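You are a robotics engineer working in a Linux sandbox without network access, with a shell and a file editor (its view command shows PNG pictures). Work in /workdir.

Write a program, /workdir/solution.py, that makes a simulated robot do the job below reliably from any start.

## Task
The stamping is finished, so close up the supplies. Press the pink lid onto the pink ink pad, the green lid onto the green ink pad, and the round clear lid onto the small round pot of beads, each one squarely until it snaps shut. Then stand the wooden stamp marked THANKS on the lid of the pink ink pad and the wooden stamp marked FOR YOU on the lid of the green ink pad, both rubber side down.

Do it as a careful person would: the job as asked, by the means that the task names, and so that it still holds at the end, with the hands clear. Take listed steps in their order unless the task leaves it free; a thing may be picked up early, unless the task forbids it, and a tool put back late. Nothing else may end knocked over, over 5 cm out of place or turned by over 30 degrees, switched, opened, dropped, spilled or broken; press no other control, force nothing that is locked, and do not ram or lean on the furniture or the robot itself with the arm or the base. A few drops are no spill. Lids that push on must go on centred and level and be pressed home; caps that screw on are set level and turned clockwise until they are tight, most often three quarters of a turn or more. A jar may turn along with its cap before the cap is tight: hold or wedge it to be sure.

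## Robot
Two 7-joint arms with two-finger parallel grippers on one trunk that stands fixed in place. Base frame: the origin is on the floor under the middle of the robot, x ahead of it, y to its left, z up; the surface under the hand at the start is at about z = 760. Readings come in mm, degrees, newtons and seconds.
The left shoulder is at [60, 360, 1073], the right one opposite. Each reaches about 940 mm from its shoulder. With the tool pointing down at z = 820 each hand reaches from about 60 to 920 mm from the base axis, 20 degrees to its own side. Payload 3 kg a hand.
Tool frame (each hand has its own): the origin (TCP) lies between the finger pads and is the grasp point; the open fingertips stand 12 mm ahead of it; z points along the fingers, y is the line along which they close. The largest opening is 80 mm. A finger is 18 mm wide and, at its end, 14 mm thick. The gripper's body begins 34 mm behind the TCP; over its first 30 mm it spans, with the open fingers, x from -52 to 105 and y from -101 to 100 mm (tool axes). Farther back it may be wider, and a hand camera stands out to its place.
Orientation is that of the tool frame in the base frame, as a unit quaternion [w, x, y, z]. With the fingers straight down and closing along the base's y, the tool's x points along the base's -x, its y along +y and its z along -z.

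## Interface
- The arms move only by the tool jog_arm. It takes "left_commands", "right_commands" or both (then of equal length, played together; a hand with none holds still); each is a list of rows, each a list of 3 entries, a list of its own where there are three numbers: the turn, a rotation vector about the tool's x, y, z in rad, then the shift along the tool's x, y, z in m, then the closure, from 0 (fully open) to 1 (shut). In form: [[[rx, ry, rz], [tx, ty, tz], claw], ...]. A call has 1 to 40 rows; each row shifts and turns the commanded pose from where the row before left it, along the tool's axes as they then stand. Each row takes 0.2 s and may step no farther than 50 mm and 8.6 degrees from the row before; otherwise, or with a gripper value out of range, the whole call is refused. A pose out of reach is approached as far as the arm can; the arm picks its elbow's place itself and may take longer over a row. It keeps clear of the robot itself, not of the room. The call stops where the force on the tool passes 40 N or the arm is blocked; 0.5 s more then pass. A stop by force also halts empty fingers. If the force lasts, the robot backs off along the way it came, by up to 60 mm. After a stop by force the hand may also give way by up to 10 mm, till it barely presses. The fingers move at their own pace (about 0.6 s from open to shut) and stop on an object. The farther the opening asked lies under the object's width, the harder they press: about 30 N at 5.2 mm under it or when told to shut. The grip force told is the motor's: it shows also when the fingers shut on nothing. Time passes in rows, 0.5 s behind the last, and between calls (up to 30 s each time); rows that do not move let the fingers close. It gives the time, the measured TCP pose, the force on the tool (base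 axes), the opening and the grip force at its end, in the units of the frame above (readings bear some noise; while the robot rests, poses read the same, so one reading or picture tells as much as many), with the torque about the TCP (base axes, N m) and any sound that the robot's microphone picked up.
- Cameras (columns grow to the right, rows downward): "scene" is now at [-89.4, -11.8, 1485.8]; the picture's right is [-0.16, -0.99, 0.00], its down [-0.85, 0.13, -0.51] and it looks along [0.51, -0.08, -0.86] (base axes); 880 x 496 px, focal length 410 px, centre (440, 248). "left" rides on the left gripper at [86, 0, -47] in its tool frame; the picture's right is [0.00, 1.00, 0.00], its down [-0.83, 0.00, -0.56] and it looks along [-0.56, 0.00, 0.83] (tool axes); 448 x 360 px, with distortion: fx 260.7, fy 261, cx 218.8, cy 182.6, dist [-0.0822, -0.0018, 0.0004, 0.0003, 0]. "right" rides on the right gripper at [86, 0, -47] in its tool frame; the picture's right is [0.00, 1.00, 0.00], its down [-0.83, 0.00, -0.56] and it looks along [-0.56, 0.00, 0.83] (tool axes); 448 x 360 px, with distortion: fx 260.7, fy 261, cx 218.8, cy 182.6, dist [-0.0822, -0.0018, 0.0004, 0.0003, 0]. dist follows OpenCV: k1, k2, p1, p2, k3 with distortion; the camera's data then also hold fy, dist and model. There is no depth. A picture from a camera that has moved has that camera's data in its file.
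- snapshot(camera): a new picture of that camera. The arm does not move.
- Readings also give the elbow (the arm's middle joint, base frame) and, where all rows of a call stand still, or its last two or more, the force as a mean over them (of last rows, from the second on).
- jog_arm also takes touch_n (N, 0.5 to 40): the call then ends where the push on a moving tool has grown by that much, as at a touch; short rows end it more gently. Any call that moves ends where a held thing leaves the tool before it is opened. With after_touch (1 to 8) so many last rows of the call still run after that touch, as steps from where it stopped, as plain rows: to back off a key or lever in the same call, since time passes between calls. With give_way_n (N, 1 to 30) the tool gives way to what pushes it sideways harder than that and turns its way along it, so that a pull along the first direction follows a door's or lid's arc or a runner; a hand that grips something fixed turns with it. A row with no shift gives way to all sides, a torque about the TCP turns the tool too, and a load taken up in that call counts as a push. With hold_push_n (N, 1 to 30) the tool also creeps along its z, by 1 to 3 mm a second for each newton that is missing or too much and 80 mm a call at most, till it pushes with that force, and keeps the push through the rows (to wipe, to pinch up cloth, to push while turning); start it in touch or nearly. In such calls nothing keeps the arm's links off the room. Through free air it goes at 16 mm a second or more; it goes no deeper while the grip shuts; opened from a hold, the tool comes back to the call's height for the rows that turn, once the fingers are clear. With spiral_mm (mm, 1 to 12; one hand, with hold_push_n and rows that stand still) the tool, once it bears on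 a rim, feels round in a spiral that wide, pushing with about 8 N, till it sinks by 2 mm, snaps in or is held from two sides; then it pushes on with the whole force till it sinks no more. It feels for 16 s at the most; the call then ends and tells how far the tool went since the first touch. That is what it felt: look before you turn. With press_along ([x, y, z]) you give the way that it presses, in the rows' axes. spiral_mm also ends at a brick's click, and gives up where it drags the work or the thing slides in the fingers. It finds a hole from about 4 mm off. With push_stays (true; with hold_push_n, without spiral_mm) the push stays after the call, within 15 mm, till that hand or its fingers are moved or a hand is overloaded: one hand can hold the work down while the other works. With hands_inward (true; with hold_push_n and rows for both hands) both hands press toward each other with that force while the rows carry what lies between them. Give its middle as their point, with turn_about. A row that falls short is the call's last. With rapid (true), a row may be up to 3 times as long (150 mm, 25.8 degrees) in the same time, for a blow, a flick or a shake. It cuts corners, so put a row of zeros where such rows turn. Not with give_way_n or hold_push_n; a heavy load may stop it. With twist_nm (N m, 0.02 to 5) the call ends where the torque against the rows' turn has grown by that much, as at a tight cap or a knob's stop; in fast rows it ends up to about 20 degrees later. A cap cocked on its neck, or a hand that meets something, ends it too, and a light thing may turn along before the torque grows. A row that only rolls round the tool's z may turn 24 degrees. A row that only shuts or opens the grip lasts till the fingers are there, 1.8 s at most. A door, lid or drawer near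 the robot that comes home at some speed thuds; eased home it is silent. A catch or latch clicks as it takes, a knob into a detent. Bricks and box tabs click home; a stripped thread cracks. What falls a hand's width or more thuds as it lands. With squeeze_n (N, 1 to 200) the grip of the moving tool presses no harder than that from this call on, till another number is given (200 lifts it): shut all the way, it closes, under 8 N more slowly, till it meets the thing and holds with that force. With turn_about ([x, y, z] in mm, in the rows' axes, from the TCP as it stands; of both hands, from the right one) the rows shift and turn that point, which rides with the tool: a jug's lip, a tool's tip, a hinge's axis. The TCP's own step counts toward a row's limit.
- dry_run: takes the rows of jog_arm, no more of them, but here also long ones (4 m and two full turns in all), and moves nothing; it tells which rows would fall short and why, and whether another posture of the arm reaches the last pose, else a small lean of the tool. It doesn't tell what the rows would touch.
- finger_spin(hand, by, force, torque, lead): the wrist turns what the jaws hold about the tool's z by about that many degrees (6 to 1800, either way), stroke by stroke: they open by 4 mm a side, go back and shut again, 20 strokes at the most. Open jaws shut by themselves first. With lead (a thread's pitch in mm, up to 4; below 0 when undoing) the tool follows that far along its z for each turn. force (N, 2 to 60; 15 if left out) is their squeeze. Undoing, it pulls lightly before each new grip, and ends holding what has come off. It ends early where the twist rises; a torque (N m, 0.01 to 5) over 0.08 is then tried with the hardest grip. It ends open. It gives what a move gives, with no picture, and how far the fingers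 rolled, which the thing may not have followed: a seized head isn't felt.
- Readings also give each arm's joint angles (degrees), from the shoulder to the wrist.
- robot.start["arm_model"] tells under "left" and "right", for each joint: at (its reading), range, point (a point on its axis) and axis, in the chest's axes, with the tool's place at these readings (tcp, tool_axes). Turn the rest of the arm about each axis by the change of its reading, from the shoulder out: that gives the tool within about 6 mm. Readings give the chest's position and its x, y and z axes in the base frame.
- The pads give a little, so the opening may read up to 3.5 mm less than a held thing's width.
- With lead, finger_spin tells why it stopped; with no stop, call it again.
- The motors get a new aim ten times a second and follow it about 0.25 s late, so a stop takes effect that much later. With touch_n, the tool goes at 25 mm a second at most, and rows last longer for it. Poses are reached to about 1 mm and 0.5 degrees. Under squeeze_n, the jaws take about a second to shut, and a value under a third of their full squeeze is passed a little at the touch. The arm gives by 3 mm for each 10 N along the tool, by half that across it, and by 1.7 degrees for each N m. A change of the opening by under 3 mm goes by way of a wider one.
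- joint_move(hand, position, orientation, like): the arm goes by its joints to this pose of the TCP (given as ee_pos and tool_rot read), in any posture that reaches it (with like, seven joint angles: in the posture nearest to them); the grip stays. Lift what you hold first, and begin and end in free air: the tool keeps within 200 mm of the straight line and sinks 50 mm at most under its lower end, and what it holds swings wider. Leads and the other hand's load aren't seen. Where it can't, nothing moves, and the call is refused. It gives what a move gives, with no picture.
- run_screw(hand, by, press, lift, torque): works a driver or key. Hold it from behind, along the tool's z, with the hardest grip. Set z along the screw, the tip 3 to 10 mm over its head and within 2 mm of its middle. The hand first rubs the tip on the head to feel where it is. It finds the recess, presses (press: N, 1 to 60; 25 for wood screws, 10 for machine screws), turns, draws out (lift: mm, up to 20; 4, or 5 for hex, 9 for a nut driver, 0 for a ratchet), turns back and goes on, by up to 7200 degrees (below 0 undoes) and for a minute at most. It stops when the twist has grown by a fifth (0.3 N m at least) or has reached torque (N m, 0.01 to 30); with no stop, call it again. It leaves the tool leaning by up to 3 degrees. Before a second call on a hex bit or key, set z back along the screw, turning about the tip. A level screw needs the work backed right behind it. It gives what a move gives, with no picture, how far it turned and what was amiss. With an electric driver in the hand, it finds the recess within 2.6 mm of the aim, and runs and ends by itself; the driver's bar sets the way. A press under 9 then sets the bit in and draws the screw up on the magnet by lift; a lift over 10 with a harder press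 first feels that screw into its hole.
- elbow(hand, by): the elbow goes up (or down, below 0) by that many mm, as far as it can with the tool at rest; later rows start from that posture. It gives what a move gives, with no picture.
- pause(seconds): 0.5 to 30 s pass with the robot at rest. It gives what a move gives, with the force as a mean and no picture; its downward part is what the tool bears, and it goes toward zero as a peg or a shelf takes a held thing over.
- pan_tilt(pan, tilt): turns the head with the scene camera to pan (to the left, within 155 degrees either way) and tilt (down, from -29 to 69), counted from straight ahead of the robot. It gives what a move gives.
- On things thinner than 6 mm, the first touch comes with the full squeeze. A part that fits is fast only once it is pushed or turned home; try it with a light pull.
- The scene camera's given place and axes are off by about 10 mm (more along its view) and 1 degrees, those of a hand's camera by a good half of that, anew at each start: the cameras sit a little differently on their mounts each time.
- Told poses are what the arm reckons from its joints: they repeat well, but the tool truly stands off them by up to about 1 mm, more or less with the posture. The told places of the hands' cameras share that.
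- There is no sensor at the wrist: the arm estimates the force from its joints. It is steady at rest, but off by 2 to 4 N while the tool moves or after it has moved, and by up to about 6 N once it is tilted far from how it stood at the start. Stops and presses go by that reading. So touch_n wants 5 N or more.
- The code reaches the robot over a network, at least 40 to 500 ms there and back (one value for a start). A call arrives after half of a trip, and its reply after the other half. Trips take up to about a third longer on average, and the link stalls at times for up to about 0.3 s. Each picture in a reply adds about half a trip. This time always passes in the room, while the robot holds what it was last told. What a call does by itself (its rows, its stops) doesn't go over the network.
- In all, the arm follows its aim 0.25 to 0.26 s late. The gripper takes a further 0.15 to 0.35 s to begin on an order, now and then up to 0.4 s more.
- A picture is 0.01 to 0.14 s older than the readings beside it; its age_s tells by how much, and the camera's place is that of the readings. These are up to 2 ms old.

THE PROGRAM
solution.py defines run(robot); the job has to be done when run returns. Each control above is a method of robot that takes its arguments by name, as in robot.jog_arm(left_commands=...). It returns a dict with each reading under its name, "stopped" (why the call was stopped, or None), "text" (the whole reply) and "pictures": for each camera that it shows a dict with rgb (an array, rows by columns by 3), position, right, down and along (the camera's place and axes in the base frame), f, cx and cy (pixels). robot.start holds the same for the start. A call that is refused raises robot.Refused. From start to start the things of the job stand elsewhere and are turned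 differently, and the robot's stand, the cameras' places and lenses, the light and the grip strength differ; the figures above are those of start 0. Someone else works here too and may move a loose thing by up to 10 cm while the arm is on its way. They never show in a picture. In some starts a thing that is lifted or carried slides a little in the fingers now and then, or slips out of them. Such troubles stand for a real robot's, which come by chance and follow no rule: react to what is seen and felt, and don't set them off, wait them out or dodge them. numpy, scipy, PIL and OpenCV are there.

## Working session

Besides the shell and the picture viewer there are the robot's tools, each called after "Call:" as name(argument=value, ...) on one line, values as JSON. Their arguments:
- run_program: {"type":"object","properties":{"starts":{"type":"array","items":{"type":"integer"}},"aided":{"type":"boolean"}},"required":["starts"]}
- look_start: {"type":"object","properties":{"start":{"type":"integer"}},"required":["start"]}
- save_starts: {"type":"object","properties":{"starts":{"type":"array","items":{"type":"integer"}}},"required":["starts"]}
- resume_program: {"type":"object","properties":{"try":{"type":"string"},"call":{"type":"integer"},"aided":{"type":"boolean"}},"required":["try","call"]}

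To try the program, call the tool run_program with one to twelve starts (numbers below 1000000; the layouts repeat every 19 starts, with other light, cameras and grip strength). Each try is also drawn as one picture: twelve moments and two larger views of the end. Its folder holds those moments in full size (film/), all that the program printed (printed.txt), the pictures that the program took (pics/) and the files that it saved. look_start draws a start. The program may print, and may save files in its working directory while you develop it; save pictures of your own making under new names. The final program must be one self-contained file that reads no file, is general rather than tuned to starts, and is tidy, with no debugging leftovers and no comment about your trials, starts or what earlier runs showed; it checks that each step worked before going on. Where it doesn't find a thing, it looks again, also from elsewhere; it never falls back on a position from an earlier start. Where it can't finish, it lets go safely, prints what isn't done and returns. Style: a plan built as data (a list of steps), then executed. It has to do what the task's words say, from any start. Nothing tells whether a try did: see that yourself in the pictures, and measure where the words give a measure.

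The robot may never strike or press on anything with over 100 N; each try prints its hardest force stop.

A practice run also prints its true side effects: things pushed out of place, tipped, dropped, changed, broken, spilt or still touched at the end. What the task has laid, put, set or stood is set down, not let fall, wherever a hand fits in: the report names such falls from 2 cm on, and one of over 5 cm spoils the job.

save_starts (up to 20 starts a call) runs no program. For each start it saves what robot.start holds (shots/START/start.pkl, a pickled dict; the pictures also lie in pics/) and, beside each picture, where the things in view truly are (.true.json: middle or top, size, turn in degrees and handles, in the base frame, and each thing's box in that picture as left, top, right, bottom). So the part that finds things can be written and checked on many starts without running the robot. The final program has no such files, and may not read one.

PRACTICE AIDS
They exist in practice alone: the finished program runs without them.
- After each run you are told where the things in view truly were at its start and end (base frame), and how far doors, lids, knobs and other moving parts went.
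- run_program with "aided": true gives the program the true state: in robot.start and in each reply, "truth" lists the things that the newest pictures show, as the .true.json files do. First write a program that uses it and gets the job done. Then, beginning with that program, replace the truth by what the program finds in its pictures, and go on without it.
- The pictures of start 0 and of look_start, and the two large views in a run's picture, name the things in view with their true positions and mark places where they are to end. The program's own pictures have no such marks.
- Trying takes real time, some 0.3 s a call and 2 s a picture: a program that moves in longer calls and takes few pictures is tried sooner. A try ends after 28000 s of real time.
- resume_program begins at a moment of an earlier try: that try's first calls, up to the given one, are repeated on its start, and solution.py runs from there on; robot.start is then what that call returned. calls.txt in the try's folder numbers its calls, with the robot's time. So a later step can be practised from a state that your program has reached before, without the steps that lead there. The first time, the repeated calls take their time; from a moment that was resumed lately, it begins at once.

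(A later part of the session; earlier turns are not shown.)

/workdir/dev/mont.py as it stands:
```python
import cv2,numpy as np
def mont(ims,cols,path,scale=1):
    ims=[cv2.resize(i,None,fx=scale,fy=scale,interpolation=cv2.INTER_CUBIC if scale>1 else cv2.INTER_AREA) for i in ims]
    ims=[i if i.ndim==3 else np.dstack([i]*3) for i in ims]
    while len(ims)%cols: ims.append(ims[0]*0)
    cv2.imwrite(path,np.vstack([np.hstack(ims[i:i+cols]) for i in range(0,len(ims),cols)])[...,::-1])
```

```bash
cd /workdir/dev; cat b_robot.py
```

```text
def solid(shape, pose):
    """The corners of a solid that encloses a thing, with a little to spare."""
    if shape.round:
        base = heading(np.arange(0, 360, 15)) * (shape.width / 2 + 2)
    else:
        base = np.array(list(product((-1, 1), repeat=2))) * (shape.length / 2 + 2, shape.width / 2 + 2)
    return apply(pose, [(*point, z) for point in base for z in (-2, shape.height)])


def refit(view, shape, guess, freedom):
    """The pose of a thing that is within about a centimetre of the guess, or None."""
    if shape.label:
        likeness, pose = fit_label(view, shape, guess, freedom, 12, (-6, 0, 6))
        return pose if likeness > 0.7 else None
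    if shape.round:
        return fit_pot(view, shape, guess)
    return fit_outline(view, shape, guess, freedom, (10, 3, 2))


# ---------------------------------------------------------------- the arms

class Trouble(Exception):
    """Something did not go as expected; the step can be tried again."""


FULL_OPENING = 80.0
FINGERTIP = 12.2             # how far the fingers reach below the TCP
REACH = (265, 770)           # of a hand that points down, as seen from above its shoulder
WRIST_PLAY = 145             # how far it can turn either way from the wrist's middle
CAMERA_SLANT = 34.0          # the pitch that makes a hand's camera look straight down
TRAVEL = DESK + 90           # an empty hand moves about at this height or above


def tool_pose(aim):
    """An aim is (x, y, z, yaw, pitch, roll), counted from straight down; the camera faces toward the yaw."""
    return frame(aim[:3], *aim[3:]) @ frame(pitch=180)


class Arm:
    def __init__(self, robot, side):
        self.robot = robot
        self.side = side
        self.sign = 1 if side == "left" else -1
        self.shoulder = np.array([60, 360 * self.sign])
        self.opening = FULL_OPENING
        self.held_width = None
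        self.heard = ""
        self.read(robot.start)
        self.aim = np.r_[self.stance[:3], np.round(self.stance[3:])]
        picture = robot.start["pictures"][side]
        camera = frame(picture["position"])
        axes = np.transpose([picture["right"], picture["down"], picture["along"]])
        camera[:3, :3] = Rotation.from_matrix(axes).as_matrix()
        self.mount = inv(self.tool) @ camera

    def read(self, reply):
        w, x, y, z = reply[self.side + "_tool_rot"]
        self.tool = frame(reply[self.side + "_ee_pos"])
        self.tool[:3, :3] = Rotation.from_quat([x, y, z, w]).as_matrix()
        yaw, pitch, roll = Rotation.from_matrix((self.tool @ frame(pitch=180))[:3, :3]).as_euler("ZYX", degrees=True)
        self.stance = np.r_[self.tool[:3, 3], self.unwound(yaw, self.tool[:3, 3]), pitch, roll]
        self.width = reply[self.side + "_width"]
        self.heard += str(reply.get("heard") or "")

    def distance(self, place):
        return norm(np.asarray(place)[..., :2] - self.shoulder, axis=-1)

    def reaches(self, place, margin=0):
        return (REACH[0] + margin < self.distance(place)) & (self.distance(place) < REACH[1] - margin)

    def easy_yaw(self, place):
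        """The yaw at which the wrist stands in the middle of its range over this place."""
        ahead, aside = place[:2] - self.shoulder
        return np.degrees(np.arctan2(aside, ahead)) - 45 * self.sign

    def unwound(self, yaw, place):
        """That yaw, give or take a full turn, which the wrist can take over this place."""
        return self.easy_yaw(place) + wrap(yaw - self.easy_yaw(place))

    def miss(self, aim):
        """How far the tool is from an aim, with 3 mm counted for each degree."""
        return norm((aim - self.stance) * (1, 1, 1, 3, 3, 3), axis=-1)

    def jog(self, goal, pace, **options):
        """Go straight toward an aim, pace mm a row, and rest. Tells whether something stopped the arm."""
        way = goal - self.aim
        count = int(np.ceil(max(norm(way[:3]) / pace, norm(way[3:]) / 7.5)))
        aims = [*np.linspace(self.aim, goal, count + 1), goal, goal]
        for first in range(0, len(aims) - 1, 40):
            poses = [tool_pose(aim) for aim in aims[first:first + 41]]
            steps = [inv(before) @ after for before, after in zip(poses, poses[1:])]
            rows = [[Rotation.from_matrix(step[:3, :3]).as_rotvec().tolist(), (step[:3, 3] / 1000).tolist(),
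                     1 - self.opening / FULL_OPENING] for step in steps]
            reply = self.robot.jog_arm(**{self.side + "_commands": rows}, **options)
            self.read(reply)
            if reply["stopped"]:
                line = np.linspace(self.aim, goal, 2000)
                goal = line[self.miss(line).argmin()]
                break
        self.aim = goal if self.miss(goal) < 4 else self.stance
        if self.held_width and self.width < self.held_width - 8:
            self.held_width = None
            raise Trouble("it slipped out of the fingers")
        return bool(reply["stopped"])

    def move(self, position, yaw, pitch=0.0):
        """Move through free air, and make sure of having arrived."""
        goal = np.r_[position, yaw, pitch, 0.0]
        for _ in range(3):
            if self.jog(goal, 20 if self.held_width else 35):
                raise Trouble(f"the {self.side} arm was stopped on its way")
            if self.miss(goal) < 4:
                return
        raise Trouble(f"the {self.side} arm does not reach {np.round(position)}")

    def rise(self, height):
        if self.aim[2] < height:
            self.move((*self.aim[:2], height), *self.aim[3:5])

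    def travel(self, position, yaw, pitch=0.0, floor=TRAVEL):
        """Cross the desk no lower than the floor, and then come straight down."""
        self.rise(floor)
        self.move((*position[:2], max(position[2], floor)), yaw, pitch)
        if position[2] < floor:
            self.move(position, yaw, pitch)

    def home_in(self, position, yaw):
        """Come down on a position in stages, taking out the error that the joints leave."""
        aim = np.array(position, float)
        for above in (10, 5):
            self.move(aim + (0, 0, above), yaw)
            aim[:2] += position[:2] - self.tool[:2, 3]
        self.move(aim, yaw)

    def lower(self, height, force, pace=1.5):
        """Sink slowly to a height. Tells whether it met that force before it got there."""
        return self.jog(np.r_[self.aim[:2], height, self.aim[3:]], pace, touch_n=force)

    def set_fingers(self, opening):
        self.held_width = None
        self.opening = float(min(opening, FULL_OPENING))
        row = [[0, 0, 0], [0, 0, 0], 1 - self.opening / FULL_OPENING]
        self.read(self.robot.jog_arm(**{self.side + "_commands": [row] * 2}))

    def viewpoint(self, place, yaw, height, ahead, aside=0.0, pitch=0.0):
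        """Where the TCP has to be for the camera to have the place that far ahead and aside, from that height."""
        eye = apply(frame((*place[:2], DESK), yaw), (-ahead, -aside, height))
        return eye - apply(tool_pose((0, 0, 0, yaw, pitch)), self.mount[:3, 3])

    def look(self):
        picture = self.robot.snapshot(camera=self.side)["pictures"][self.side]
        return View(picture, self.tool @ self.mount, finger_solids(self.tool, self.width))

    def park(self):
        place = (400, 620 * self.sign, DESK + 240)
        if norm(self.aim[:3] - place) > 1:
            self.travel(place, 0)


# ---------------------------------------------------------------- the job

STATIONS = [(590, 140), (590, 430), (590, -140), (590, -430)]       # for looks from high above
MORE_STATIONS = [(640, -300), (480, -280), (500, 0), (480, 280), (640, 300)]
CALIBRATION_LOOKS = [(-105, 140, 0), (-50, 220, 85), (0, 130, 0), (50, 220, -85), (105, 140, 0)]  # turn, height, aside
NUDGES = [(0, 0), (0.9, 0), (-0.9, 0), (0, 0.9), (0, -0.9), (1.8, 0), (-1.8, 0)]    # for a lid that doesn't go on
ATTEMPTS = 7


def around(place, radius):
    return np.c_[place[:2] - radius, place[:2] + radius]


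@dataclass
class Route:
    """How a thing is gripped, and how it is turned where it goes."""
    arm: Arm
    turn: float              # the hand's yaw less the thing's
    shift: float             # of the grip from the thing's middle, toward the hand's yaw
    width: float
    spare: float             # left between each open finger and the thing
    end_yaw: float           # of the hand


@dataclass
class Load:
    name: str
    route: Route
    origin: np.ndarray       # the arm's aim when it gripped
    held: np.ndarray         # the thing's pose in the tool frame
    seen: np.ndarray         # the same as the hand's camera showed it then, or None


class Job:
    def __init__(self, robot):
        self.arms = [Arm(robot, side) for side in ("left", "right")]
        self.troubles = (Trouble, robot.Refused)
        self.poses = {}
        self.snapped = set()
        self.load = None
        self.looks = 0

    def use(self, arm):
        """Get the other arm out of this one's way."""
        for other in self.arms:
            if other is not arm:
                other.park()
        return arm

    def nearest_arm(self, place):
        return self.use(min(self.arms, key=lambda arm: arm.distance(place)))

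    # ---- looking

    def overlook(self, place):
        """A view straight down from high above a place."""
        arm = self.nearest_arm(place)
        out = np.subtract(place, arm.shoulder)
        place = arm.shoulder + out * min(1, 580 / norm(out))
        arm.travel(arm.viewpoint(place, 0, 370, 0, pitch=CAMERA_SLANT), 0, CAMERA_SLANT)
        return arm.look()

    def note(self, view, area):
        """Find all that a view shows, keep the best find of each thing, and give all finds, best first."""
        finds = [find for finder in dict.fromkeys(FINDERS.values()) for find in finder(view, area)]
        finds.sort(key=lambda find: -find[1])
        self.poses.update({name: pose for name, _, pose in reversed(finds)})
        return [(name, pose) for name, _, pose in finds]

    def leads(self, name):
        """Where a thing may be: where it was last seen, then what a wider and wider search turns up."""
        stations = STATIONS + MORE_STATIONS
        if name in self.poses:
            last = self.poses[name][:2, 3]
            yield last
            stations = [last] + stations
        looks_like = {other: (FINDERS[shape.kind], shape.tint) for other, shape in SHAPES.items()}
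        for station in stations:
            for other, pose in self.note(self.overlook(station), AREA):
                if looks_like[other] == looks_like[name]:
                    yield pose[:2, 3]

    def locate(self, name):
        """Find a thing and measure its pose from close by."""
        for place in self.leads(name):
            arm = self.nearest_arm(place)
            if not arm.reaches(place):
                continue
            for turn in (30, -70):
                yaw = arm.easy_yaw(place) - turn * arm.sign
                arm.travel(arm.viewpoint(place, yaw, 155, 60), yaw)
                if name in dict(self.note(arm.look(), around(place, 140))):
                    return self.poses[name]
        raise Trouble(f"the {name} is nowhere to be seen")

    def calibrate(self, arm):
        """Find how the hand's camera really sits, from several views of one ink lid."""
        name = "pink lid" if arm.side == "left" else "green lid"
        for _ in range(3):
            lid = self.locate(name)
            lid = frame((*lid[:2, 3], DESK), yaw_of(lid))
            place = lid[:2, 3]
            shots = []
            for turn, height, aside in CALIBRATION_LOOKS:
                yaw = arm.easy_yaw(place) + turn
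                self.use(arm).travel(arm.viewpoint(place, yaw, height, 70, aside), yaw)
                view = arm.look()
                for other, _, pose in find_lids_and_pads(view, around(place, 110)):
                    if other == name:
                        pose = pose @ frame(yaw=180 * round((yaw_of(lid) - yaw_of(pose)) / 180))
                        shots.append((view, trace_edges(view, SHAPES[name], pose, 2)))
            if len(shots) >= 4:
                change, error = fit_mount(shots, lid)
                if error < 0.6:
                    arm.mount = nudged(arm.mount, change)
                    return
        raise Trouble(f"the {arm.side} camera could not be calibrated")

    def prepare(self):
        for arm in self.arms:
            self.calibrate(arm)
        for station in reversed(STATIONS):
            self.note(self.overlook(station), AREA)

    def look_closely(self, arm, name, yaw, height, floor=TRAVEL):
        """A view from just behind a thing, which shows it past whatever the hand holds."""
        shape, pose = SHAPES[name], self.poses[name]
        near_end = ((pose[:2, 3] - solid(shape, pose)[:, :2]) @ heading(yaw)).max()
        position = arm.viewpoint(pose[:3, 3], yaw, 0, near_end + 2)
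        arm.travel((*position[:2], height), yaw, floor=floor)
        return arm.look()

    def confirm(self, view, name):
        """Measure a thing once more where it is expected."""
        pose = refit(view, SHAPES[name], self.poses[name], AS_HIGH)
        if pose is None:
            raise Trouble(f"the {name} is no longer where it was")
        self.poses[name] = pose
        return pose

    # ---- planning

    def finger_room(self, grip, width, ignored):
        """How far the fingers, shut to that width at this level pose of the TCP, are from other things."""
        room = 30.0
        for name, pose in self.poses.items():
            above_tips = pose[2, 3] + SHAPES[name].height - (grip[2, 3] - FINGERTIP)
            if name not in ignored and above_tips > -2:
                thickness = 14 + max(above_tips - 12, 0)
                points = [(x, side * (width / 2 + out), 0) for x, side, out
                          in product((-9, 0, 9), (-1, 1), (0, thickness / 2, thickness))]
                room = min(room, gap(SHAPES[name], pose, apply(grip, points)[:, :2]).min())
        return room

    def choose_route(self, name, goal, base=None):
        """The handiest way to take a thing to a pose (or that pose turned about), or None."""
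        shape, pose = SHAPES[name], self.poses[name]
        turns, shifts, end_turns = GRIPS[shape.kind]
        lift = (0, 0, GRIP_HEIGHT[shape.kind])
        best, best_score = None, -np.inf
        for arm, turn, shift, end_turn in product(self.arms, turns, shifts, end_turns):
            width = shape.width if turn % 180 == 0 else shape.length
            grips = [frame(at[:3, 3] + lift, yaw_of(at) + more + turn) @ frame((shift, 0, 0))
                     for at, more in ((pose, 0), (goal, end_turn))]
            places = np.array([grip[:2, 3] for grip in grips])
            twists = [wrap(yaw_of(grip) - arm.easy_yaw(place)) for grip, place in zip(grips, places)]
            if not arm.reaches(places).all() or np.abs(twists).max() > WRIST_PLAY:
                continue
            room = self.finger_room(grips[0], width, [name])
            end_room = self.finger_room(grips[1], width, [name, base])
            score = (min(room, 10) + min(end_room, 7) - 0.15 * abs(shift) - 0.15 * (width - shape.width)
                     - 0.01 * np.abs(twists).sum() - 0.01 * abs(twists[1] - twists[0])
                     - 0.005 * arm.distance(places).max())
            if score > best_score:
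                best_score = score
                best = Route(arm, turn, shift, width, np.clip(room / 2, 2, 7), arm.easy_yaw(places[1]) + twists[1])
        return best

    def free_spot(self, name):
        """A pose on a bare patch of the desk that both arms reach."""
        view = self.overlook((500, 0))
        chart = Chart(view, 0, AREA)
        shade = np.log(blur(chart.grey, 1) + 0.05)
        bare = (chart.seen & (chart.grey > 0.5) & (np.abs(shade - blur(shade, 5)) < 0.04)
                & (np.abs(chart.yellow) < 0.1) & (np.abs(chart.magenta) < 0.1))
        room = cv2.distanceTransform(bare.astype(np.uint8), cv2.DIST_L2, 5)
        for other, pose in self.poses.items():
            room = np.minimum(room, gap(SHAPES[other], pose, chart.xy))
        for arm in self.arms:
            room = room * arm.reaches(chart.xy, 30)
        score = np.minimum(room, 70) - 0.02 * norm(chart.xy - self.poses[name][:2, 3], axis=-1)
        best = np.unravel_index(score.argmax(), score.shape)
        if room[best] < SHAPES[name].length / 2 + 5:
            raise Trouble(f"there is no room to put the {name} down")
        return frame((*chart.xy[best], DESK), yaw_of(self.poses[name]))

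    def carrying_height(self, start, end):
        """The height of the TCP at which its load just clears all that lies along the way."""
        way = np.linspace(start[:2], end[:2], 30)
        tops = [pose[2, 3] + SHAPES[name].height for name, pose in self.poses.items()
                if name != self.load.name and gap(SHAPES[name], pose, way).min() < 110]
        return max(tops + [DESK + 26]) + 15 + self.load.held[2, 3]

    # ---- handling

    def pick(self, name, route):
        arm, shape, pose = self.use(route.arm), SHAPES[name], self.poses[name]
        on_desk = lies_flat(pose)
        if on_desk:
            self.poses[name] = frame((*pose[:2, 3], DESK), yaw_of(pose))
        yaw = arm.unwound(yaw_of(pose) + route.turn, pose[:2, 3])
        pose = self.confirm(self.look_closely(arm, name, yaw, self.poses[name][2, 3] + 58), name)

        yaw += wrap(yaw_of(pose) + route.turn - yaw)
        grip = pose[:3, 3] + (*route.shift * heading(yaw), GRIP_HEIGHT[shape.kind])
        arm.set_fingers(route.width + 2 * route.spare)
        arm.move((*grip[:2], arm.aim[2]), yaw)
        arm.home_in(grip + (0, 0, 30), yaw)
        if arm.lower(grip[2] + 3, 8, pace=5):
            raise Trouble(f"a finger met something beside the {name}")
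        if arm.lower(grip[2] - 10 * (on_desk and shape.height < FINGERTIP), 7, pace=1):
            arm.move((*arm.aim[:2], arm.tool[2, 3] + 1.2), yaw)
        arm.set_fingers(0)
        if abs(arm.width - route.width + 1) > 3.5:
            raise Trouble(f"the fingers did not close on the {name}")
        arm.held_width = arm.width

        held = inv(arm.tool) @ frame(pose[:3, 3], yaw - route.turn)
        held[1, 3] = 0
        seen = None if shape.kind == "stamp" else refit(arm.look(), shape, arm.tool @ held, IN_HAND)
        self.load = Load(name, route, arm.aim, held, None if seen is None else inv(arm.tool) @ seen)

    def line_up(self, base):
        """Bring the load near its base and look at both. Gives the TCP's position and yaw that seat it."""
        load, arm, shape = self.load, self.load.route.arm, SHAPES[self.load.name]
        floor = self.carrying_height(arm.aim, self.poses[base][:3, 3])
        view = self.look_closely(arm, base, load.route.end_yaw, max(floor, DESK + 58), floor)
        held = load.held
        seen = None if load.seen is None else refit(view, shape, arm.tool @ held, IN_HAND)
        if seen is not None:
            held = inv(arm.tool) @ seen
            view.hide(solid(shape, seen))
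            slide = (held - load.seen)[[0, 2], 3]
            held[[0, 2], 3] = load.held[[0, 2], 3] + slide * (norm(slide) > 0.8)
        else:
            view.hide(solid(shape, arm.tool @ held))
        target = self.confirm(view, base)
        yaw = load.route.end_yaw
        if not shape.round:
            yaw += wrap(yaw_of(target) - yaw_of(arm.tool @ held), 90)
        seat = target[:3, 3] + (0, 0, SHAPES[base].seat)
        return seat - apply(tool_pose((0, 0, 0, yaw, 0)), held[:3, 3]), yaw

    def close(self, base):
        """Press the held lid onto its base until it snaps."""
        arm, name = self.load.route.arm, self.load.name
        for nudge in NUDGES:
            seated, yaw = self.line_up(base)
            arm.move((*seated[:2], arm.aim[2]), yaw)
            arm.home_in(apply(frame(seated, yaw), (*nudge, 10)), yaw)
            arm.heard = ""
            arm.lower(seated[2] - 14, 22)
            if "snap" not in arm.heard and arm.tool[2, 3] < seated[2] + 3:
                arm.lower(seated[2] - 14, 30)
            if "snap" in arm.heard:
                self.snapped.add(name)
                self.release()
                return
        raise Trouble(f"the {name} did not snap on")

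    def stand(self, base):
        """Set the held stamp down on the middle of its base."""
        self.set_down(*self.line_up(base))

    def set_down(self, position, yaw):
        arm = self.load.route.arm
        arm.travel((*position[:2], arm.aim[2]), yaw, floor=self.carrying_height(arm.aim, position))
        if not arm.lower(position[2] + 8, 7, pace=5):
            arm.lower(position[2] - 12, 6)
        self.release()

    def release(self):
        arm = self.load.route.arm
        self.poses[self.load.name] = arm.tool @ self.load.held
        self.load = None
        arm.set_fingers(arm.width + 10)
        arm.rise(TRAVEL)

    def recover(self):
        """Put back what is held, and bring both hands up, empty."""
        if self.load and self.load.route.arm.held_width:
            with suppress(*self.troubles):
                self.set_down(self.load.origin[:3], self.load.origin[3])
        if self.load:
            with suppress(*self.troubles):
                if self.load.route.arm.held_width:
                    self.load.route.arm.lower(DESK, 7, pace=3)
            with suppress(*self.troubles):
                self.release()
        for arm in self.arms:
            with suppress(*self.troubles):
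                if arm.opening == 0:
                    arm.set_fingers(arm.width + 10)
                arm.rise(TRAVEL)

    # ---- the steps

    def is_done(self, action, name, base):
        pose = self.locate(name)
        if action == "close":
            return name in self.snapped and abs(pose[2, 3] - DESK - SHAPES[base].seat) < 5 and tilt_of(pose) < 4
        under = self.locate(base)
        return (abs(pose[2, 3] - under[2, 3] - SHAPES[base].seat) < 7
                and gap(SHAPES[base], under, solid(SHAPES[name], pose)[:, :2]).max() < 2)

    def attempt(self, action, name, base):
        """Take a thing to its base; or, if it lies askew or no arm reaches both, to a free spot first."""
        route = None
        if lies_flat(self.poses[name]):
            under = self.locate(base)
            level = DESK + sum(SHAPES[below].seat for _, above, below in PLAN if above == base)
            self.poses[base] = frame((*under[:2, 3], level), yaw_of(under))
            route = self.choose_route(name, self.poses[base] @ frame((0, 0, SHAPES[base].seat)), base)
        if route:
            self.pick(name, route)
            getattr(self, action)(base)
            return
        spot = self.free_spot(name)
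        route = self.choose_route(name, spot)
        if route is None:
            raise Trouble(f"the {name} is out of reach")
        self.pick(name, route)
        self.set_down(spot[:3, 3] + (0, 0, self.load.held[2, 3]), route.end_yaw)

    def carry_out(self, action, name, base):
        """Work at a step until it is seen to be done. Tells whether it is."""
        for attempts_left in range(ATTEMPTS, -1, -1):
            try:
                if self.is_done(action, name, base):
                    return True
                if attempts_left:
                    self.attempt(action, name, base)
            except self.troubles as trouble:
                print(f"{name}: {trouble}")
                self.recover()
        return False


def run(robot):
    job = Job(robot)
    left_undone = PLAN
    try:
        job.prepare()
        for step in PLAN:
            job.carry_out(*step)
        left_undone = [step for step in PLAN if not job.carry_out(*step)]
    except job.troubles as trouble:
        print(trouble)
        job.recover()
    for arm in job.arms:
        with suppress(*job.troubles):
            arm.park()
    for _, name, base in left_undone:
        print(f"Not done: the {name} is not on the {base}.")
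    if not left_undone:
        print("All three lids are shut and both stamps stand on their pads.")
```

```bash
cd /workdir/dev; cat c_debug.py; cat t8.py; cat vv.py; ls ../runs | tail -30
```

```text
# ---------------------------------------------------------------- DEBUG
import pickle, time, builtins
_LOG = open('log.txt', 'w')
def print(*a, **k):
    builtins.print(*a, **k, file=_LOG, flush=True)
    if isinstance(a[0], str) and len(a) == 1 and a[0][:1].isalpha(): builtins.print(*a)
_run = run
_V = []
_TN = {'lid':'ink pad lid','pad':'ink pad','pot':'bead pot','cap':'bead pot lid','stamp':'rubber stamp'}
_S = {'clock': 0, 'truth': None}
np.set_printoptions(precision=1, suppress=True, linewidth=200)
def _p(p):
    return 'None' if p is None else '%s y%.1f t%.1f' % (p[:3, 3], yaw_of(p), tilt_of(p))
def _true(name, p):
    T = [o for o in _S['truth'] or [] if o['name'] == _TN[SHAPES[name].kind]]
    if not T or p is None: return ''
    o = min(T, key=lambda o: norm(p[:2, 3] - o['centre'][:2]))
    return 'TRUE %s %s' % (o['centre'], o.get('yaw'))
def _wrap(cls, fn, after):
    f = getattr(cls, fn)
    def g(self, *a, **k):
        r = f(self, *a, **k)
        after(self, r, *a, **k)
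        return r
    setattr(cls, fn, g)
class _R:
    def __init__(s, r): s.r = r; s.start = r.start; s.Refused = r.Refused; s.n = 0
    def jog_arm(s, **k):
        r = s.r.jog_arm(**k); s.n += 1; _S['clock'] = r['clock']; _S['n'] = s.n
        h = 'left' if 'left_commands' in k else 'right'
        if r['stopped'] or r.get('heard') or 'touch_n' in k:
            print('   #%d' % s.n, h[0], r[h + '_ee_pos'], 'F', r[h + '_force'], 'w', r[h + '_width'], k.get('touch_n'), (r['stopped'] or '').split(': ', 1)[-1][:60].replace('the force on the tool changed by as much as was asked; the c', 'touch'), r.get('heard') or '')
        if 'short' in r['text'] or 'clear of' in r['text']: print('   TEXT', r['text'][:400].replace('\n',' '))
        return r
    def snapshot(s, **k):
        r = s.r.snapshot(**k); s.n += 1; _S['truth'] = r.get('truth'); _S['pic'] = r['pictures'][k['camera']]; _S['n'] = s.n
        if r.get('heard'): print('   HEARD IN SNAPSHOT', r['heard'])
        return r
_wrap(Arm, 'look', lambda s, v: _V.append(dict(n=_S['n'], pic=_S['pic'], pose=v.pose, tool=s.tool.copy(), width=s.width, side=s.side, truth=_S['truth'])))
_wrap(Arm, 'home_in', lambda s, r, p, y: print('   home', p, 'yaw %.0f' % y, 'err', s.tool[:3, 3] - p))
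_wrap(Job, 'note', lambda s, r, v, a: print(' v%d #%d' % (len(_V) - 1, _S['n']), 'H%.0f' % (v.pose[2, 3] - DESK), '; '.join('%s %.0f %.0f %.1f t%.0f' % (n[:3] + n[-3:], *p[:2, 3], p[2, 3] - DESK, tilt_of(p)) for n, p in r)))
_wrap(Job, 'confirm', lambda s, r, v, n: print(' v%d confirm' % (len(_V) - 1), n, _p(r), _true(n, r)))
_wrap(Job, 'choose_route', lambda s, r, n, *a: print('ROUTE', n, r and (r.arm.side, r.turn, r.shift, r.width, round(float(r.spare), 1), round(r.end_yaw)), 't=%.0f' % _S['clock']))
_wrap(Job, 'pick', lambda s, r, n, ro: print(' picked', ro.arm.tool[:3, 3], ro.arm.width, 'held', s.load.held[:3, 3], 'seen', None if s.load.seen is None else s.load.seen[:3, 3]))
_wrap(Job, 'carry_out', lambda s, r, *a: print('STEP', a[1], r, 't=%.0f' % _S['clock']))
_fm, _rf = fit_mount, refit
def fit_mount(*a):
    r = _fm(*a); print('CAL', len(a[0]), r[0], 'err %.2f' % r[1]); return r
def refit(v, sh, g, fr):
    r = _rf(v, sh, g, fr)
    if fr is IN_HAND: print(' v%d inhand' % (len(_V) - 1), None if r is None else '%s y%.1f t%.1f' % ((inv(_V[-1]['tool']) @ r)[:3, 3], wrap(yaw_of(r) - yaw_of(g)), tilt_of(r)))
    return r
def run(robot):
    try: _run(_R(robot))
    finally:
        pickle.dump(_V, open('views.pkl', 'wb'))
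        print(('.' * 99 + '\n') * 0)
from sol import *
from vv import views
import sys,time
np.set_printoptions(precision=2,suppress=True,linewidth=200)
def mk(v): return View(v['pic'],v['pose'],finger_solids(v['tool'],v['width']))
if __name__=='__main__':
  for a in sys.argv[1:]:
    if '_' in a: V=views(a); continue
    v=V[int(a)]; view=mk(v); t0=time.time()
    area=AREA if view.pose[2,3]>1050 else around(apply(v['tool'],(26,0,0)),140)
    print(a,end=' ')
    print('|','; '.join('%s %.2f %.0f %.0f %.1f y%.0f t%.0f'%(n[:3]+n[-3:],m,*(p[:3,3]-(0,0,760)),yaw_of(p),tilt_of(p)) for f in dict.fromkeys(FINDERS.values()) for n,m,p in f(view,area)),'%.1fs'%(time.time()-t0))
import sys,pickle,glob
from mont import *
def views(run): return pickle.load(open(glob.glob('/workdir/runs/'+run)[0]+'/views.pkl','rb'))
if __name__=='__main__':
    ims=[]
    for a in sys.argv[1:]:
        if '_' in a: V=views(a)
        else:
            im=V[int(a)]['pic']['rgb'].copy(); cv2.putText(im,a,(5,20),0,.6,(255,255,0),2); ims.append(im)
    mont(ims,min(4,len(ims)),'/tmp/m.png')
002_start0
003_start0
004_start0
005_start1
005_start10
005_start12
005_start13
005_start2
005_start3
005_start5
005_start9
006_start0
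006_start10
007_start1
007_start10
007_start11
007_start13
007_start2
007_start3
007_start4
007_start5
007_start6
007_start7
007_start8
007_start9
008_start7
009_start7
```

```bash
cd /workdir/runs; ls 008_start7 009_start7 007_start3; cat 009_start7/printed.txt | tail -30; for s in 3 6 13; do echo == $s; grep -n -i "slipp\|STEP\|ROUTE" 007_start$s/log.txt | head -30; done
```

```text
007_start3:
calls.txt
film
film.png
log.txt
pics
printed.txt
solution.py
views.pkl

008_start7:
calls.txt
film
film.png
printed.txt
solution.py

009_start7:
calls.txt
film
film.png
pics
printed.txt
solution.py
[109.2, -80.2, -99.3, 130.6, -88.7, 76.8, -39.3] [239.9, -628.9, 1114.0]
[596.2, 60.0, 819.2] [163.6, -96.4, -90.3, 90.0, -96.4, 89.8, -49.1] [384.9, -369.0, 1037.0] ['right hand out of reach, approached as far as the arm can: row 18 (row 18: joint 1 at its end (1 is at the shoulder); short by 9.0 mm and 1.0 degrees)', "right joints allow a turn about the tool's z of: [160.0, -160.0]", 'stops so far: 2, the hardest at 54 N']
[596.1, 60.1, 819.4] [163.7, -98.5, -88.4, 90.0, -98.5, 91.6, -49.3] [382.9, -369.0, 1029.1] ['right hand out of reach, approached as far as the arm can: row 1', 'stops so far: 2, the hardest at 54 N']
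[596.3, 61.2, 819.6] [163.8, -96.6, -90.1, 89.8, -96.6, 90.0, -49.1] [384.0, -368.0, 1037.2] ['right hand out of reach, approached as far as the arm can: row 1 (row 1: joint 1, 2 at its end (1 is at the shoulder); short by 16.0 mm and 1.0 degrees)', "right joints allow a turn about the tool's z of: [160.0, -160.0]", 'stops so far: 2, the hardest at 54 N']
== 3
12:ROUTE pink lid ('left', 180, 0, 60, 7.0, -35) t=115
24:STEP pink lid True t=154
27:ROUTE green lid ('right', 0, 0, 60, 7.0, 107) t=169
39:STEP green lid True t=208
42:ROUTE clear lid ('left', -50, 0, 63, 7.0, -50) t=222
54:STEP clear lid True t=262
58:ROUTE THANKS stamp ('left', 180, 0, 28, 7.0, -35) t=283
64:THANKS stamp: it slipped out of the fingers
252:STEP THANKS stamp False t=1616
256:ROUTE FOR YOU stamp ('right', 180, 0, 28, 2.0, 107) t=1638
263:FOR YOU stamp: it slipped out of the fingers
355:STEP FOR YOU stamp False t=2360
357:STEP pink lid True t=2366
359:STEP green lid True t=2375
361:STEP clear lid True t=2385
466:STEP THANKS stamp False t=3176
571:STEP FOR YOU stamp False t=3982
== 6
12:ROUTE pink lid ('left', 180, 0, 60, 7.0, -4) t=118
24:STEP pink lid True t=158
27:ROUTE green lid ('right', 0, 0, 60, 7.0, 3) t=172
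39:STEP green lid True t=214
42:ROUTE clear lid ('left', -50, 0, 63, 7.0, -50) t=229
54:STEP clear lid True t=268
58:ROUTE THANKS stamp ('right', 180, 0, 28, 7.0, 176) t=285
65:THANKS stamp: it slipped out of the fingers
70:ROUTE THANKS stamp ('right', 180, 0, 28, 7.0, 176) t=332
77:THANKS stamp: it slipped out of the fingers
238:STEP THANKS stamp False t=1473
242:ROUTE FOR YOU stamp ('right', 0, 0, 28, 2.0, 182) t=1492
253:STEP FOR YOU stamp True t=1532
255:STEP pink lid True t=1543
257:STEP green lid True t=1552
259:STEP clear lid True t=1563
540:STEP THANKS stamp False t=3834
543:STEP FOR YOU stamp True t=3852
== 13
12:ROUTE pink lid ('left', 180, 0, 60, 7.0, -101) t=120
24:STEP pink lid True t=161
27:ROUTE green lid ('right', 0, 0, 60, 7.0, -21) t=176
39:STEP green lid True t=222
42:ROUTE clear lid ('left', -50, 0, 63, 7.0, -50) t=235
54:STEP clear lid True t=277
58:ROUTE THANKS stamp None t=298
59:ROUTE THANKS stamp ('right', 0, -6, 28, 6.7, -6) t=302
70:ROUTE THANKS stamp ('left', 180, 0, 28, 7.0, -101) t=356
77:THANKS stamp: it slipped out of the fingers
204:STEP THANKS stamp False t=1292
208:ROUTE FOR YOU stamp ('right', 270, 0, 50, 2.0, 68) t=1311
219:STEP FOR YOU stamp True t=1352
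221:STEP pink lid True t=1362
223:STEP green lid True t=1370
225:STEP clear lid True t=1380
490:STEP THANKS stamp False t=3310
493:STEP FOR YOU stamp True t=3327
```

```bash
cd /workdir/runs; for s in 7 8 9 10; do echo == $s; grep -n -i "slipp\|STEP\|ROUTE\|left the\|leaves" 007_start$s/log.txt | cut -c1-200 | head -24; done; nproc; free -g
```

```text
== 7
12:ROUTE pink lid ('left', 180, 0, 60, 7.0, -54) t=121
24:STEP pink lid True t=163
27:ROUTE green lid ('right', 0, 0, 60, 5.7, 62) t=179
34:   #90 r [603.1, -51.8, 818.0] F [-1.9, 2.2, -1.2] w 0.0 None the held thing left the tool; the commanded pose is now the  
35:green lid: it slipped out of the fingers
37:ROUTE green lid ('right', 0, 0, 60, 2.0, 72) t=225
123:STEP green lid False t=879
126:ROUTE clear lid ('left', -50, 0, 63, 7.0, -50) t=890
139:STEP clear lid True t=937
143:ROUTE THANKS stamp ('right', 0, 0, 28, 7.0, 126) t=958
158:ROUTE THANKS stamp ('right', 0, 0, 28, 7.0, 126) t=1020
173:ROUTE THANKS stamp ('right', 0, 0, 28, 7.0, 126) t=1083
188:ROUTE THANKS stamp ('right', 0, 0, 28, 7.0, 126) t=1144
194:   #421 r [566.0, -164.0, 820.3] F [-1.6, 1.9, -0.3] w 0.0 None the held thing left the tool; the commanded pose is now the  
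195:THANKS stamp: it slipped out of the fingers
200:ROUTE THANKS stamp ('right', 0, 0, 28, 7.0, 126) t=1202
215:ROUTE THANKS stamp ('right', 0, 0, 28, 7.0, 126) t=1265
221:   #475 r [573.2, -109.7, 819.6] F [-1.2, 2.1, 0.4] w 0.0 None the held thing left the tool; the commanded pose is now the  
222:THANKS stamp: it slipped out of the fingers
227:ROUTE THANKS stamp ('left', 180, 0, 28, 7.0, -54) t=1321
238:STEP THANKS stamp True t=1362
351:STEP FOR YOU stamp False t=2277
353:STEP pink lid True t=2288
458:STEP green lid False t=3191
== 8
12:ROUTE pink lid ('right', 0, 0, 60, 7.0, 62) t=110
19:   #61 r [533.6, 64.0, 817.7] F [-0.2, 0.0, 0.7] w 0.0 None the held thing left the tool; the commanded pose is now the  
20:pink lid: it slipped out of the fingers
112:STEP pink lid False t=729
115:ROUTE green lid ('right', 0, 0, 60, 7.0, 103) t=746
122:   #268 r [425.0, -203.1, 817.4] F [-0.7, -0.8, -0.6] w 0.0 None the held thing left the tool; the commanded pose is now the  
123:green lid: it slipped out of the fingers
126:ROUTE green lid ('right', 0, 0, 60, 7.0, 103) t=778
133:   #289 r [423.7, -241.1, 817.8] F [-1.0, 1.7, 0.1] w 0.0 None the held thing left the tool; the commanded pose is now the  
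134:green lid: it slipped out of the fingers
213:STEP green lid False t=1354
216:ROUTE clear lid ('left', -50, 0, 63, 7.0, -110) t=1364
228:STEP clear lid True t=1401
343:STEP THANKS stamp False t=2186
456:STEP FOR YOU stamp False t=2993
561:STEP pink lid False t=3652
666:STEP green lid False t=4393
668:STEP clear lid True t=4398
781:STEP THANKS stamp False t=5095
894:STEP FOR YOU stamp False t=5876
== 9
12:ROUTE pink lid ('left', 180, 8, 60, 5.2, -34) t=137
26:ROUTE pink lid ('left', 180, 0, 60, 7.0, -33) t=207
38:STEP pink lid True t=253
41:ROUTE green lid ('right', 0, 0, 60, 7.0, 110) t=270
53:STEP green lid True t=316
56:ROUTE clear lid ('left', -50, 0, 63, 7.0, -110) t=331
68:STEP clear lid True t=375
72:ROUTE THANKS stamp ('right', 180, 0, 28, 7.0, 148) t=398
83:STEP THANKS stamp True t=459
87:ROUTE FOR YOU stamp ('right', 180, 0, 28, 7.0, 110) t=478
98:STEP FOR YOU stamp True t=524
100:STEP pink lid True t=536
102:STEP green lid True t=547
104:STEP clear lid True t=559
107:STEP THANKS stamp True t=568
110:STEP FOR YOU stamp True t=584
== 10
12:ROUTE pink lid ('left', 180, 0, 60, 5.0, -30) t=111
24:STEP pink lid True t=148
27:ROUTE green lid ('right', 0, 0, 60, 7.0, 84) t=164
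39:STEP green lid True t=201
42:ROUTE clear lid ('left', -50, 0, 63, 7.0, -50) t=214
54:STEP clear lid True t=252
58:ROUTE THANKS stamp ('left', 0, 0, 28, 7.0, -30) t=270
69:STEP THANKS stamp True t=308
73:ROUTE FOR YOU stamp ('right', 0, 0, 28, 7.0, 83) t=324
79:   #182 r [494.3, -391.8, 819.7] F [-1.2, -1.5, -0.4] w 0.0 None the held thing left the tool; the commanded pose is now the  
80:FOR YOU stamp: it slipped out of the fingers
85:ROUTE FOR YOU stamp ('right', 0, 0, 28, 7.0, 83) t=369
91:   #205 r [584.5, -296.7, 818.4] F [-1.2, 0.0, -0.6] w 0.0 None the held thing left the tool; the commanded pose is now the  
92:FOR YOU stamp: it slipped out of the fingers
97:ROUTE FOR YOU stamp ('right', 0, 0, 28, 7.0, 83) t=414
108:STEP FOR YOU stamp True t=449
110:STEP pink lid True t=461
112:STEP green lid True t=472
114:STEP clear lid True t=481
117:STEP THANKS stamp True t=488
120:STEP FOR YOU stamp True t=503
2
               total        used        free      shared  buff/cache   available
Mem:               3           0           3           0           0           3
Swap:              0           0           0
```

```bash
cd /workdir/runs; sed -n 140,238p 007_start7/log.txt | cut -c1-220
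```

```text
 v108 #317 H155 THAamp 551 -278 1.4 t0
 v109 #320 H155 pinlid 622 79 9.6 t0
 v110 #322 H155 pinlid 622 79 9.5 t0
ROUTE THANKS stamp ('right', 0, 0, 28, 7.0, 126) t=958
 v111 confirm THANKS stamp [ 550.5 -278.1  760. ] y98.5 t0.0 TRUE [549.0, -278.0, 773.0] 99.0
   home [ 550.5 -278.1  808. ] yaw 98 err [0.3 0.7 0.2]
   #332 r [550.7, -277.6, 781.0] F [-1.8, 1.9, 1.2] w 42.0 8  
   #333 r [550.6, -277.6, 778.7] F [-1.5, 1.7, 2.3] w 42.0 7  
 picked [ 550.6 -277.6  778.6] 27.7 held [ 0.4  0.  18.6] seen None
   TEXT clock: 990.7 left_ee_pos: [402.4, 621.4, 999.4] left_tool_rot: [-0.001, 0.003, 1.0, -0.003] left_force: [-1.0, -3.2, -0.7] left_torque: [0.33, -0.03, 0.15] left_width: 71.5 left_finger_force: 0.0 left_joint angle
   TEXT clock: 991.6 left_ee_pos: [402.4, 621.2, 999.5] left_tool_rot: [-0.001, 0.003, 1.0, -0.003] left_force: [-0.6, -2.9, -0.7] left_torque: [0.18, 0.08, 0.09] left_width: 71.5 left_finger_force: 0.1 left_joint angles
   TEXT clock: 992.5 left_ee_pos: [402.4, 621.3, 999.5] left_tool_rot: [-0.001, 0.003, 1.0, -0.003] left_force: [-0.5, -2.4, -0.1] left_torque: [0.1, 0.08, 0.05] left_width: 71.5 left_finger_force: 0.1 left_joint angles:
THANKS stamp: the right arm does not reach [604. 108. 820.]
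   #340 r [549.2, -278.3, 786.2] F [-1.5, -0.1, 0.6] w 27.7 7  
   #341 r [549.4, -278.5, 778.5] F [-1.1, 1.4, 1.6] w 27.7 6 touch 
 v112 #345 H155 THAamp 549 -279 1.7 t0
 v113 #348 H156 pinlid 622 79 9.6 t0
 v114 #350 H156 pinlid 622 79 9.6 t0
ROUTE THANKS stamp ('right', 0, 0, 28, 7.0, 126) t=1020
 v115 confirm THANKS stamp [ 549.5 -279.   760. ] y98.6 t0.0 TRUE [548.0, -279.0, 773.0] 99.0
   home [ 549.5 -279.   808. ] yaw 99 err [-0.2  0.   0.9]
   #360 r [549.5, -279.6, 781.4] F [-2.3, 0.0, 0.9] w 41.8 8  
   #361 r [549.7, -279.7, 778.3] F [-1.8, -1.0, 0.9] w 41.8 7  
 picked [ 549.7 -279.7  778.2] 27.7 held [-0.7  0.  18.2] seen None
   TEXT clock: 1051.7 left_ee_pos: [401.8, 621.3, 999.6] left_tool_rot: [0.0, 0.004, 1.0, -0.003] left_force: [-0.7, -3.0, 1.2] left_torque: [0.3, -0.04, 0.1] left_width: 71.5 left_finger_force: 0.1 left_joint angles: [-
   TEXT clock: 1052.6 left_ee_pos: [402.1, 621.1, 999.6] left_tool_rot: [0.0, 0.004, 1.0, -0.003] left_force: [0.2, -2.3, 0.9] left_torque: [0.19, 0.06, 0.08] left_width: 71.5 left_finger_force: 0.1 left_joint angles: [-
   TEXT clock: 1053.5 left_ee_pos: [402.0, 621.2, 999.6] left_tool_rot: [0.0, 0.004, 1.0, -0.003] left_force: [0.2, -2.3, 1.0] left_torque: [0.17, 0.03, 0.12] left_width: 71.5 left_finger_force: 0.0 left_joint angles: [-
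THANKS stamp: the right arm does not reach [604. 108. 819.]
   #368 r [549.8, -279.3, 785.8] F [-0.6, 1.8, 0.5] w 27.7 7  
   #369 r [549.7, -278.5, 778.3] F [-0.4, 1.1, 0.9] w 27.7 6 touch 
 v116 #373 H154 THAamp 550 -278 1.6 t0
 v117 #377 H155 pinlid 622 79 9.5 t0
 v118 #379 H155 pinlid 622 79 9.5 t0
ROUTE THANKS stamp ('right', 0, 0, 28, 7.0, 126) t=1083
 v119 confirm THANKS stamp [ 549.7 -277.6  760. ] y98.8 t0.0 TRUE [548.0, -278.0, 773.0] 99.0
   home [ 549.7 -277.6  808. ] yaw 99 err [0.1 0.5 0.3]
   #389 r [549.3, -277.5, 781.4] F [-2.5, 0.2, 1.8] w 41.8 8  
   #390 r [549.5, -277.7, 778.4] F [-2.5, 0.8, 1.8] w 41.8 7  
 picked [ 549.5 -277.8  778.4] 27.7 held [-0.3  0.  18.4] seen None
   TEXT clock: 1114.2 left_ee_pos: [400.4, 620.6, 999.5] left_tool_rot: [-0.002, -0.001, 1.0, -0.003] left_force: [-1.3, -0.8, 0.4] left_torque: [0.01, -0.13, 0.03] left_width: 71.5 left_finger_force: 0.1 left_joint angl
   TEXT clock: 1115.2 left_ee_pos: [400.4, 620.5, 999.5] left_tool_rot: [-0.002, -0.001, 1.0, -0.003] left_force: [-1.8, -0.2, 0.9] left_torque: [-0.12, -0.24, 0.0] left_width: 71.5 left_finger_force: 0.0 left_joint angl
   TEXT clock: 1116.1 left_ee_pos: [400.4, 620.5, 999.5] left_tool_rot: [-0.002, -0.001, 1.0, -0.003] left_force: [-1.6, -1.0, 0.4] left_torque: [-0.01, -0.2, 0.05] left_width: 71.5 left_finger_force: 0.1 left_joint angl
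THANKS stamp: the right arm does not reach [604. 108. 819.]
   #397 r [549.6, -278.2, 784.7] F [-2.6, 1.0, -1.0] w 27.7 7  
   #398 r [549.5, -278.4, 778.5] F [-2.0, 0.1, 0.2] w 27.7 6 touch 
 v120 #402 H154 THAamp 550 -279 1.9 t0
 v121 #405 H156 pinlid 622 79 9.5 t0
 v122 #407 H156 pinlid 622 79 9.4 t0
ROUTE THANKS stamp ('right', 0, 0, 28, 7.0, 126) t=1144
 v123 confirm THANKS stamp [ 549.6 -278.3  760. ] y98.7 t0.0 TRUE [548.0, -278.0, 773.0] 99.0
   home [ 549.6 -278.3  808. ] yaw 99 err [-0.1 -0.   0.3]
   #417 r [549.4, -278.2, 781.5] F [-2.0, 1.3, 1.1] w 41.8 8  
   #418 r [549.6, -278.2, 778.2] F [-2.5, 0.5, 0.2] w 41.8 7  
 picked [ 549.6 -278.2  778.2] 27.7 held [ 0.1  0.  18.2] seen None
   #421 r [566.0, -164.0, 820.3] F [-1.6, 1.9, -0.3] w 0.0 None the held thing left the tool; the commanded pose is now the  
THANKS stamp: it slipped out of the fingers
 v124 #425 H156 
 v125 #427 H157 THAamp 554 -247 1.4 t0
 v126 #431 H155 pinlid 622 79 9.4 t0
 v127 #433 H155 pinlid 622 79 9.4 t0
ROUTE THANKS stamp ('right', 0, 0, 28, 7.0, 126) t=1202
 v128 confirm THANKS stamp [ 554.4 -246.8  760. ] y100.2 t0.0 TRUE [553.0, -247.0, 773.0] 100.0
   home [ 554.4 -246.8  808. ] yaw 100 err [ 0.1 -0.3  1.4]
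   #443 r [554.4, -246.6, 782.7] F [-1.6, 1.9, 0.3] w 42.0 8  
   #444 r [554.4, -246.6, 779.7] F [-0.6, 2.1, 1.8] w 42.0 7  
 picked [ 554.4 -246.6  779.6] 27.7 held [ 0.4  0.  19.6] seen None
   TEXT clock: 1233.6 left_ee_pos: [402.8, 620.9, 1001.4] left_tool_rot: [0.0, 0.003, 1.0, -0.001] left_force: [-0.8, -1.6, 0.8] left_torque: [0.12, -0.15, 0.08] left_width: 71.5 left_finger_force: 0.0 left_joint angles:
   TEXT clock: 1234.5 left_ee_pos: [402.8, 620.9, 1001.4] left_tool_rot: [0.0, 0.003, 1.0, -0.001] left_force: [-1.0, -1.9, 0.5] left_torque: [0.16, -0.18, 0.1] left_width: 71.5 left_finger_force: 0.0 left_joint angles: 
   TEXT clock: 1235.4 left_ee_pos: [402.7, 620.9, 1001.4] left_tool_rot: [0.0, 0.003, 1.0, -0.001] left_force: [-0.9, -1.9, 0.6] left_torque: [0.16, -0.19, 0.1] left_width: 71.5 left_finger_force: 0.1 left_joint angles: 
THANKS stamp: the right arm does not reach [604. 108. 821.]
   #451 r [554.3, -245.7, 786.8] F [-1.6, 1.9, 1.1] w 27.7 7  
   #452 r [554.4, -245.8, 779.9] F [-1.5, 0.8, -0.1] w 27.7 6 touch 
 v129 #456 H155 THAamp 555 -246 1.9 t0
 v130 #459 H156 pinlid 622 79 9.4 t0
 v131 #461 H156 pinlid 622 79 9.4 t0
ROUTE THANKS stamp ('right', 0, 0, 28, 7.0, 126) t=1265
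 v132 confirm THANKS stamp [ 554.4 -246.   760. ] y100.1 t0.0 TRUE [553.0, -246.0, 773.0] 100.0
   home [ 554.4 -246.   808. ] yaw 100 err [-0.7 -0.2  0.5]
   #471 r [554.1, -246.6, 781.8] F [-2.9, -0.1, 0.7] w 41.8 8  
   #472 r [553.9, -246.6, 778.4] F [-2.9, -0.2, 0.6] w 41.8 7  
 picked [ 553.9 -246.6  778.5] 27.7 held [-0.6  0.  18.5] seen None
   #475 r [573.2, -109.7, 819.6] F [-1.2, 2.1, 0.4] w 0.0 None the held thing left the tool; the commanded pose is now the  
THANKS stamp: it slipped out of the fingers
 v133 #479 H155 
 v134 #481 H156 THAamp 560 -190 1.6 t0
 v135 #485 H156 pinlid 622 79 9.5 t0
 v136 #487 H157 pinlid 622 79 9.5 t0
ROUTE THANKS stamp ('left', 180, 0, 28, 7.0, -54) t=1321
 v137 confirm THANKS stamp [ 558.8 -190.6  760. ] y104.0 t0.0 TRUE [559.0, -190.0, 773.0] 104.0
   home [ 558.8 -190.6  808. ] yaw -76 err [ 0.5 -0.1  3.2]
   #496 l [558.6, -191.0, 784.1] F [-0.1, -1.9, 1.5] w 41.6 8  
   #497 l [558.8, -191.1, 781.6] F [-1.1, -1.6, 1.7] w 41.6 7  
 picked [ 558.7 -191.2  781.6] 27.5 held [ 0.6  0.  21.6] seen None
 v138 confirm pink lid [622.4  79.  769. ] y126.2 t0.0 TRUE [622.0, 79.0, 773.0] -54.0
   #503 l [621.5, 79.1, 806.3] F [-0.6, -2.6, 0.5] w 27.5 7  
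   #504 l [621.6, 79.1, 799.1] F [-1.1, -1.0, 1.8] w 27.5 6 touch 
 v139 #508 H154 pinlid 622 79 9.5 t0; THAamp 621 80 17.9 t0
 v140 #510 H154 pinlid 622 79 9.4 t0; THAamp 621 80 17.8 t0
STEP THANKS stamp True t=1362
```

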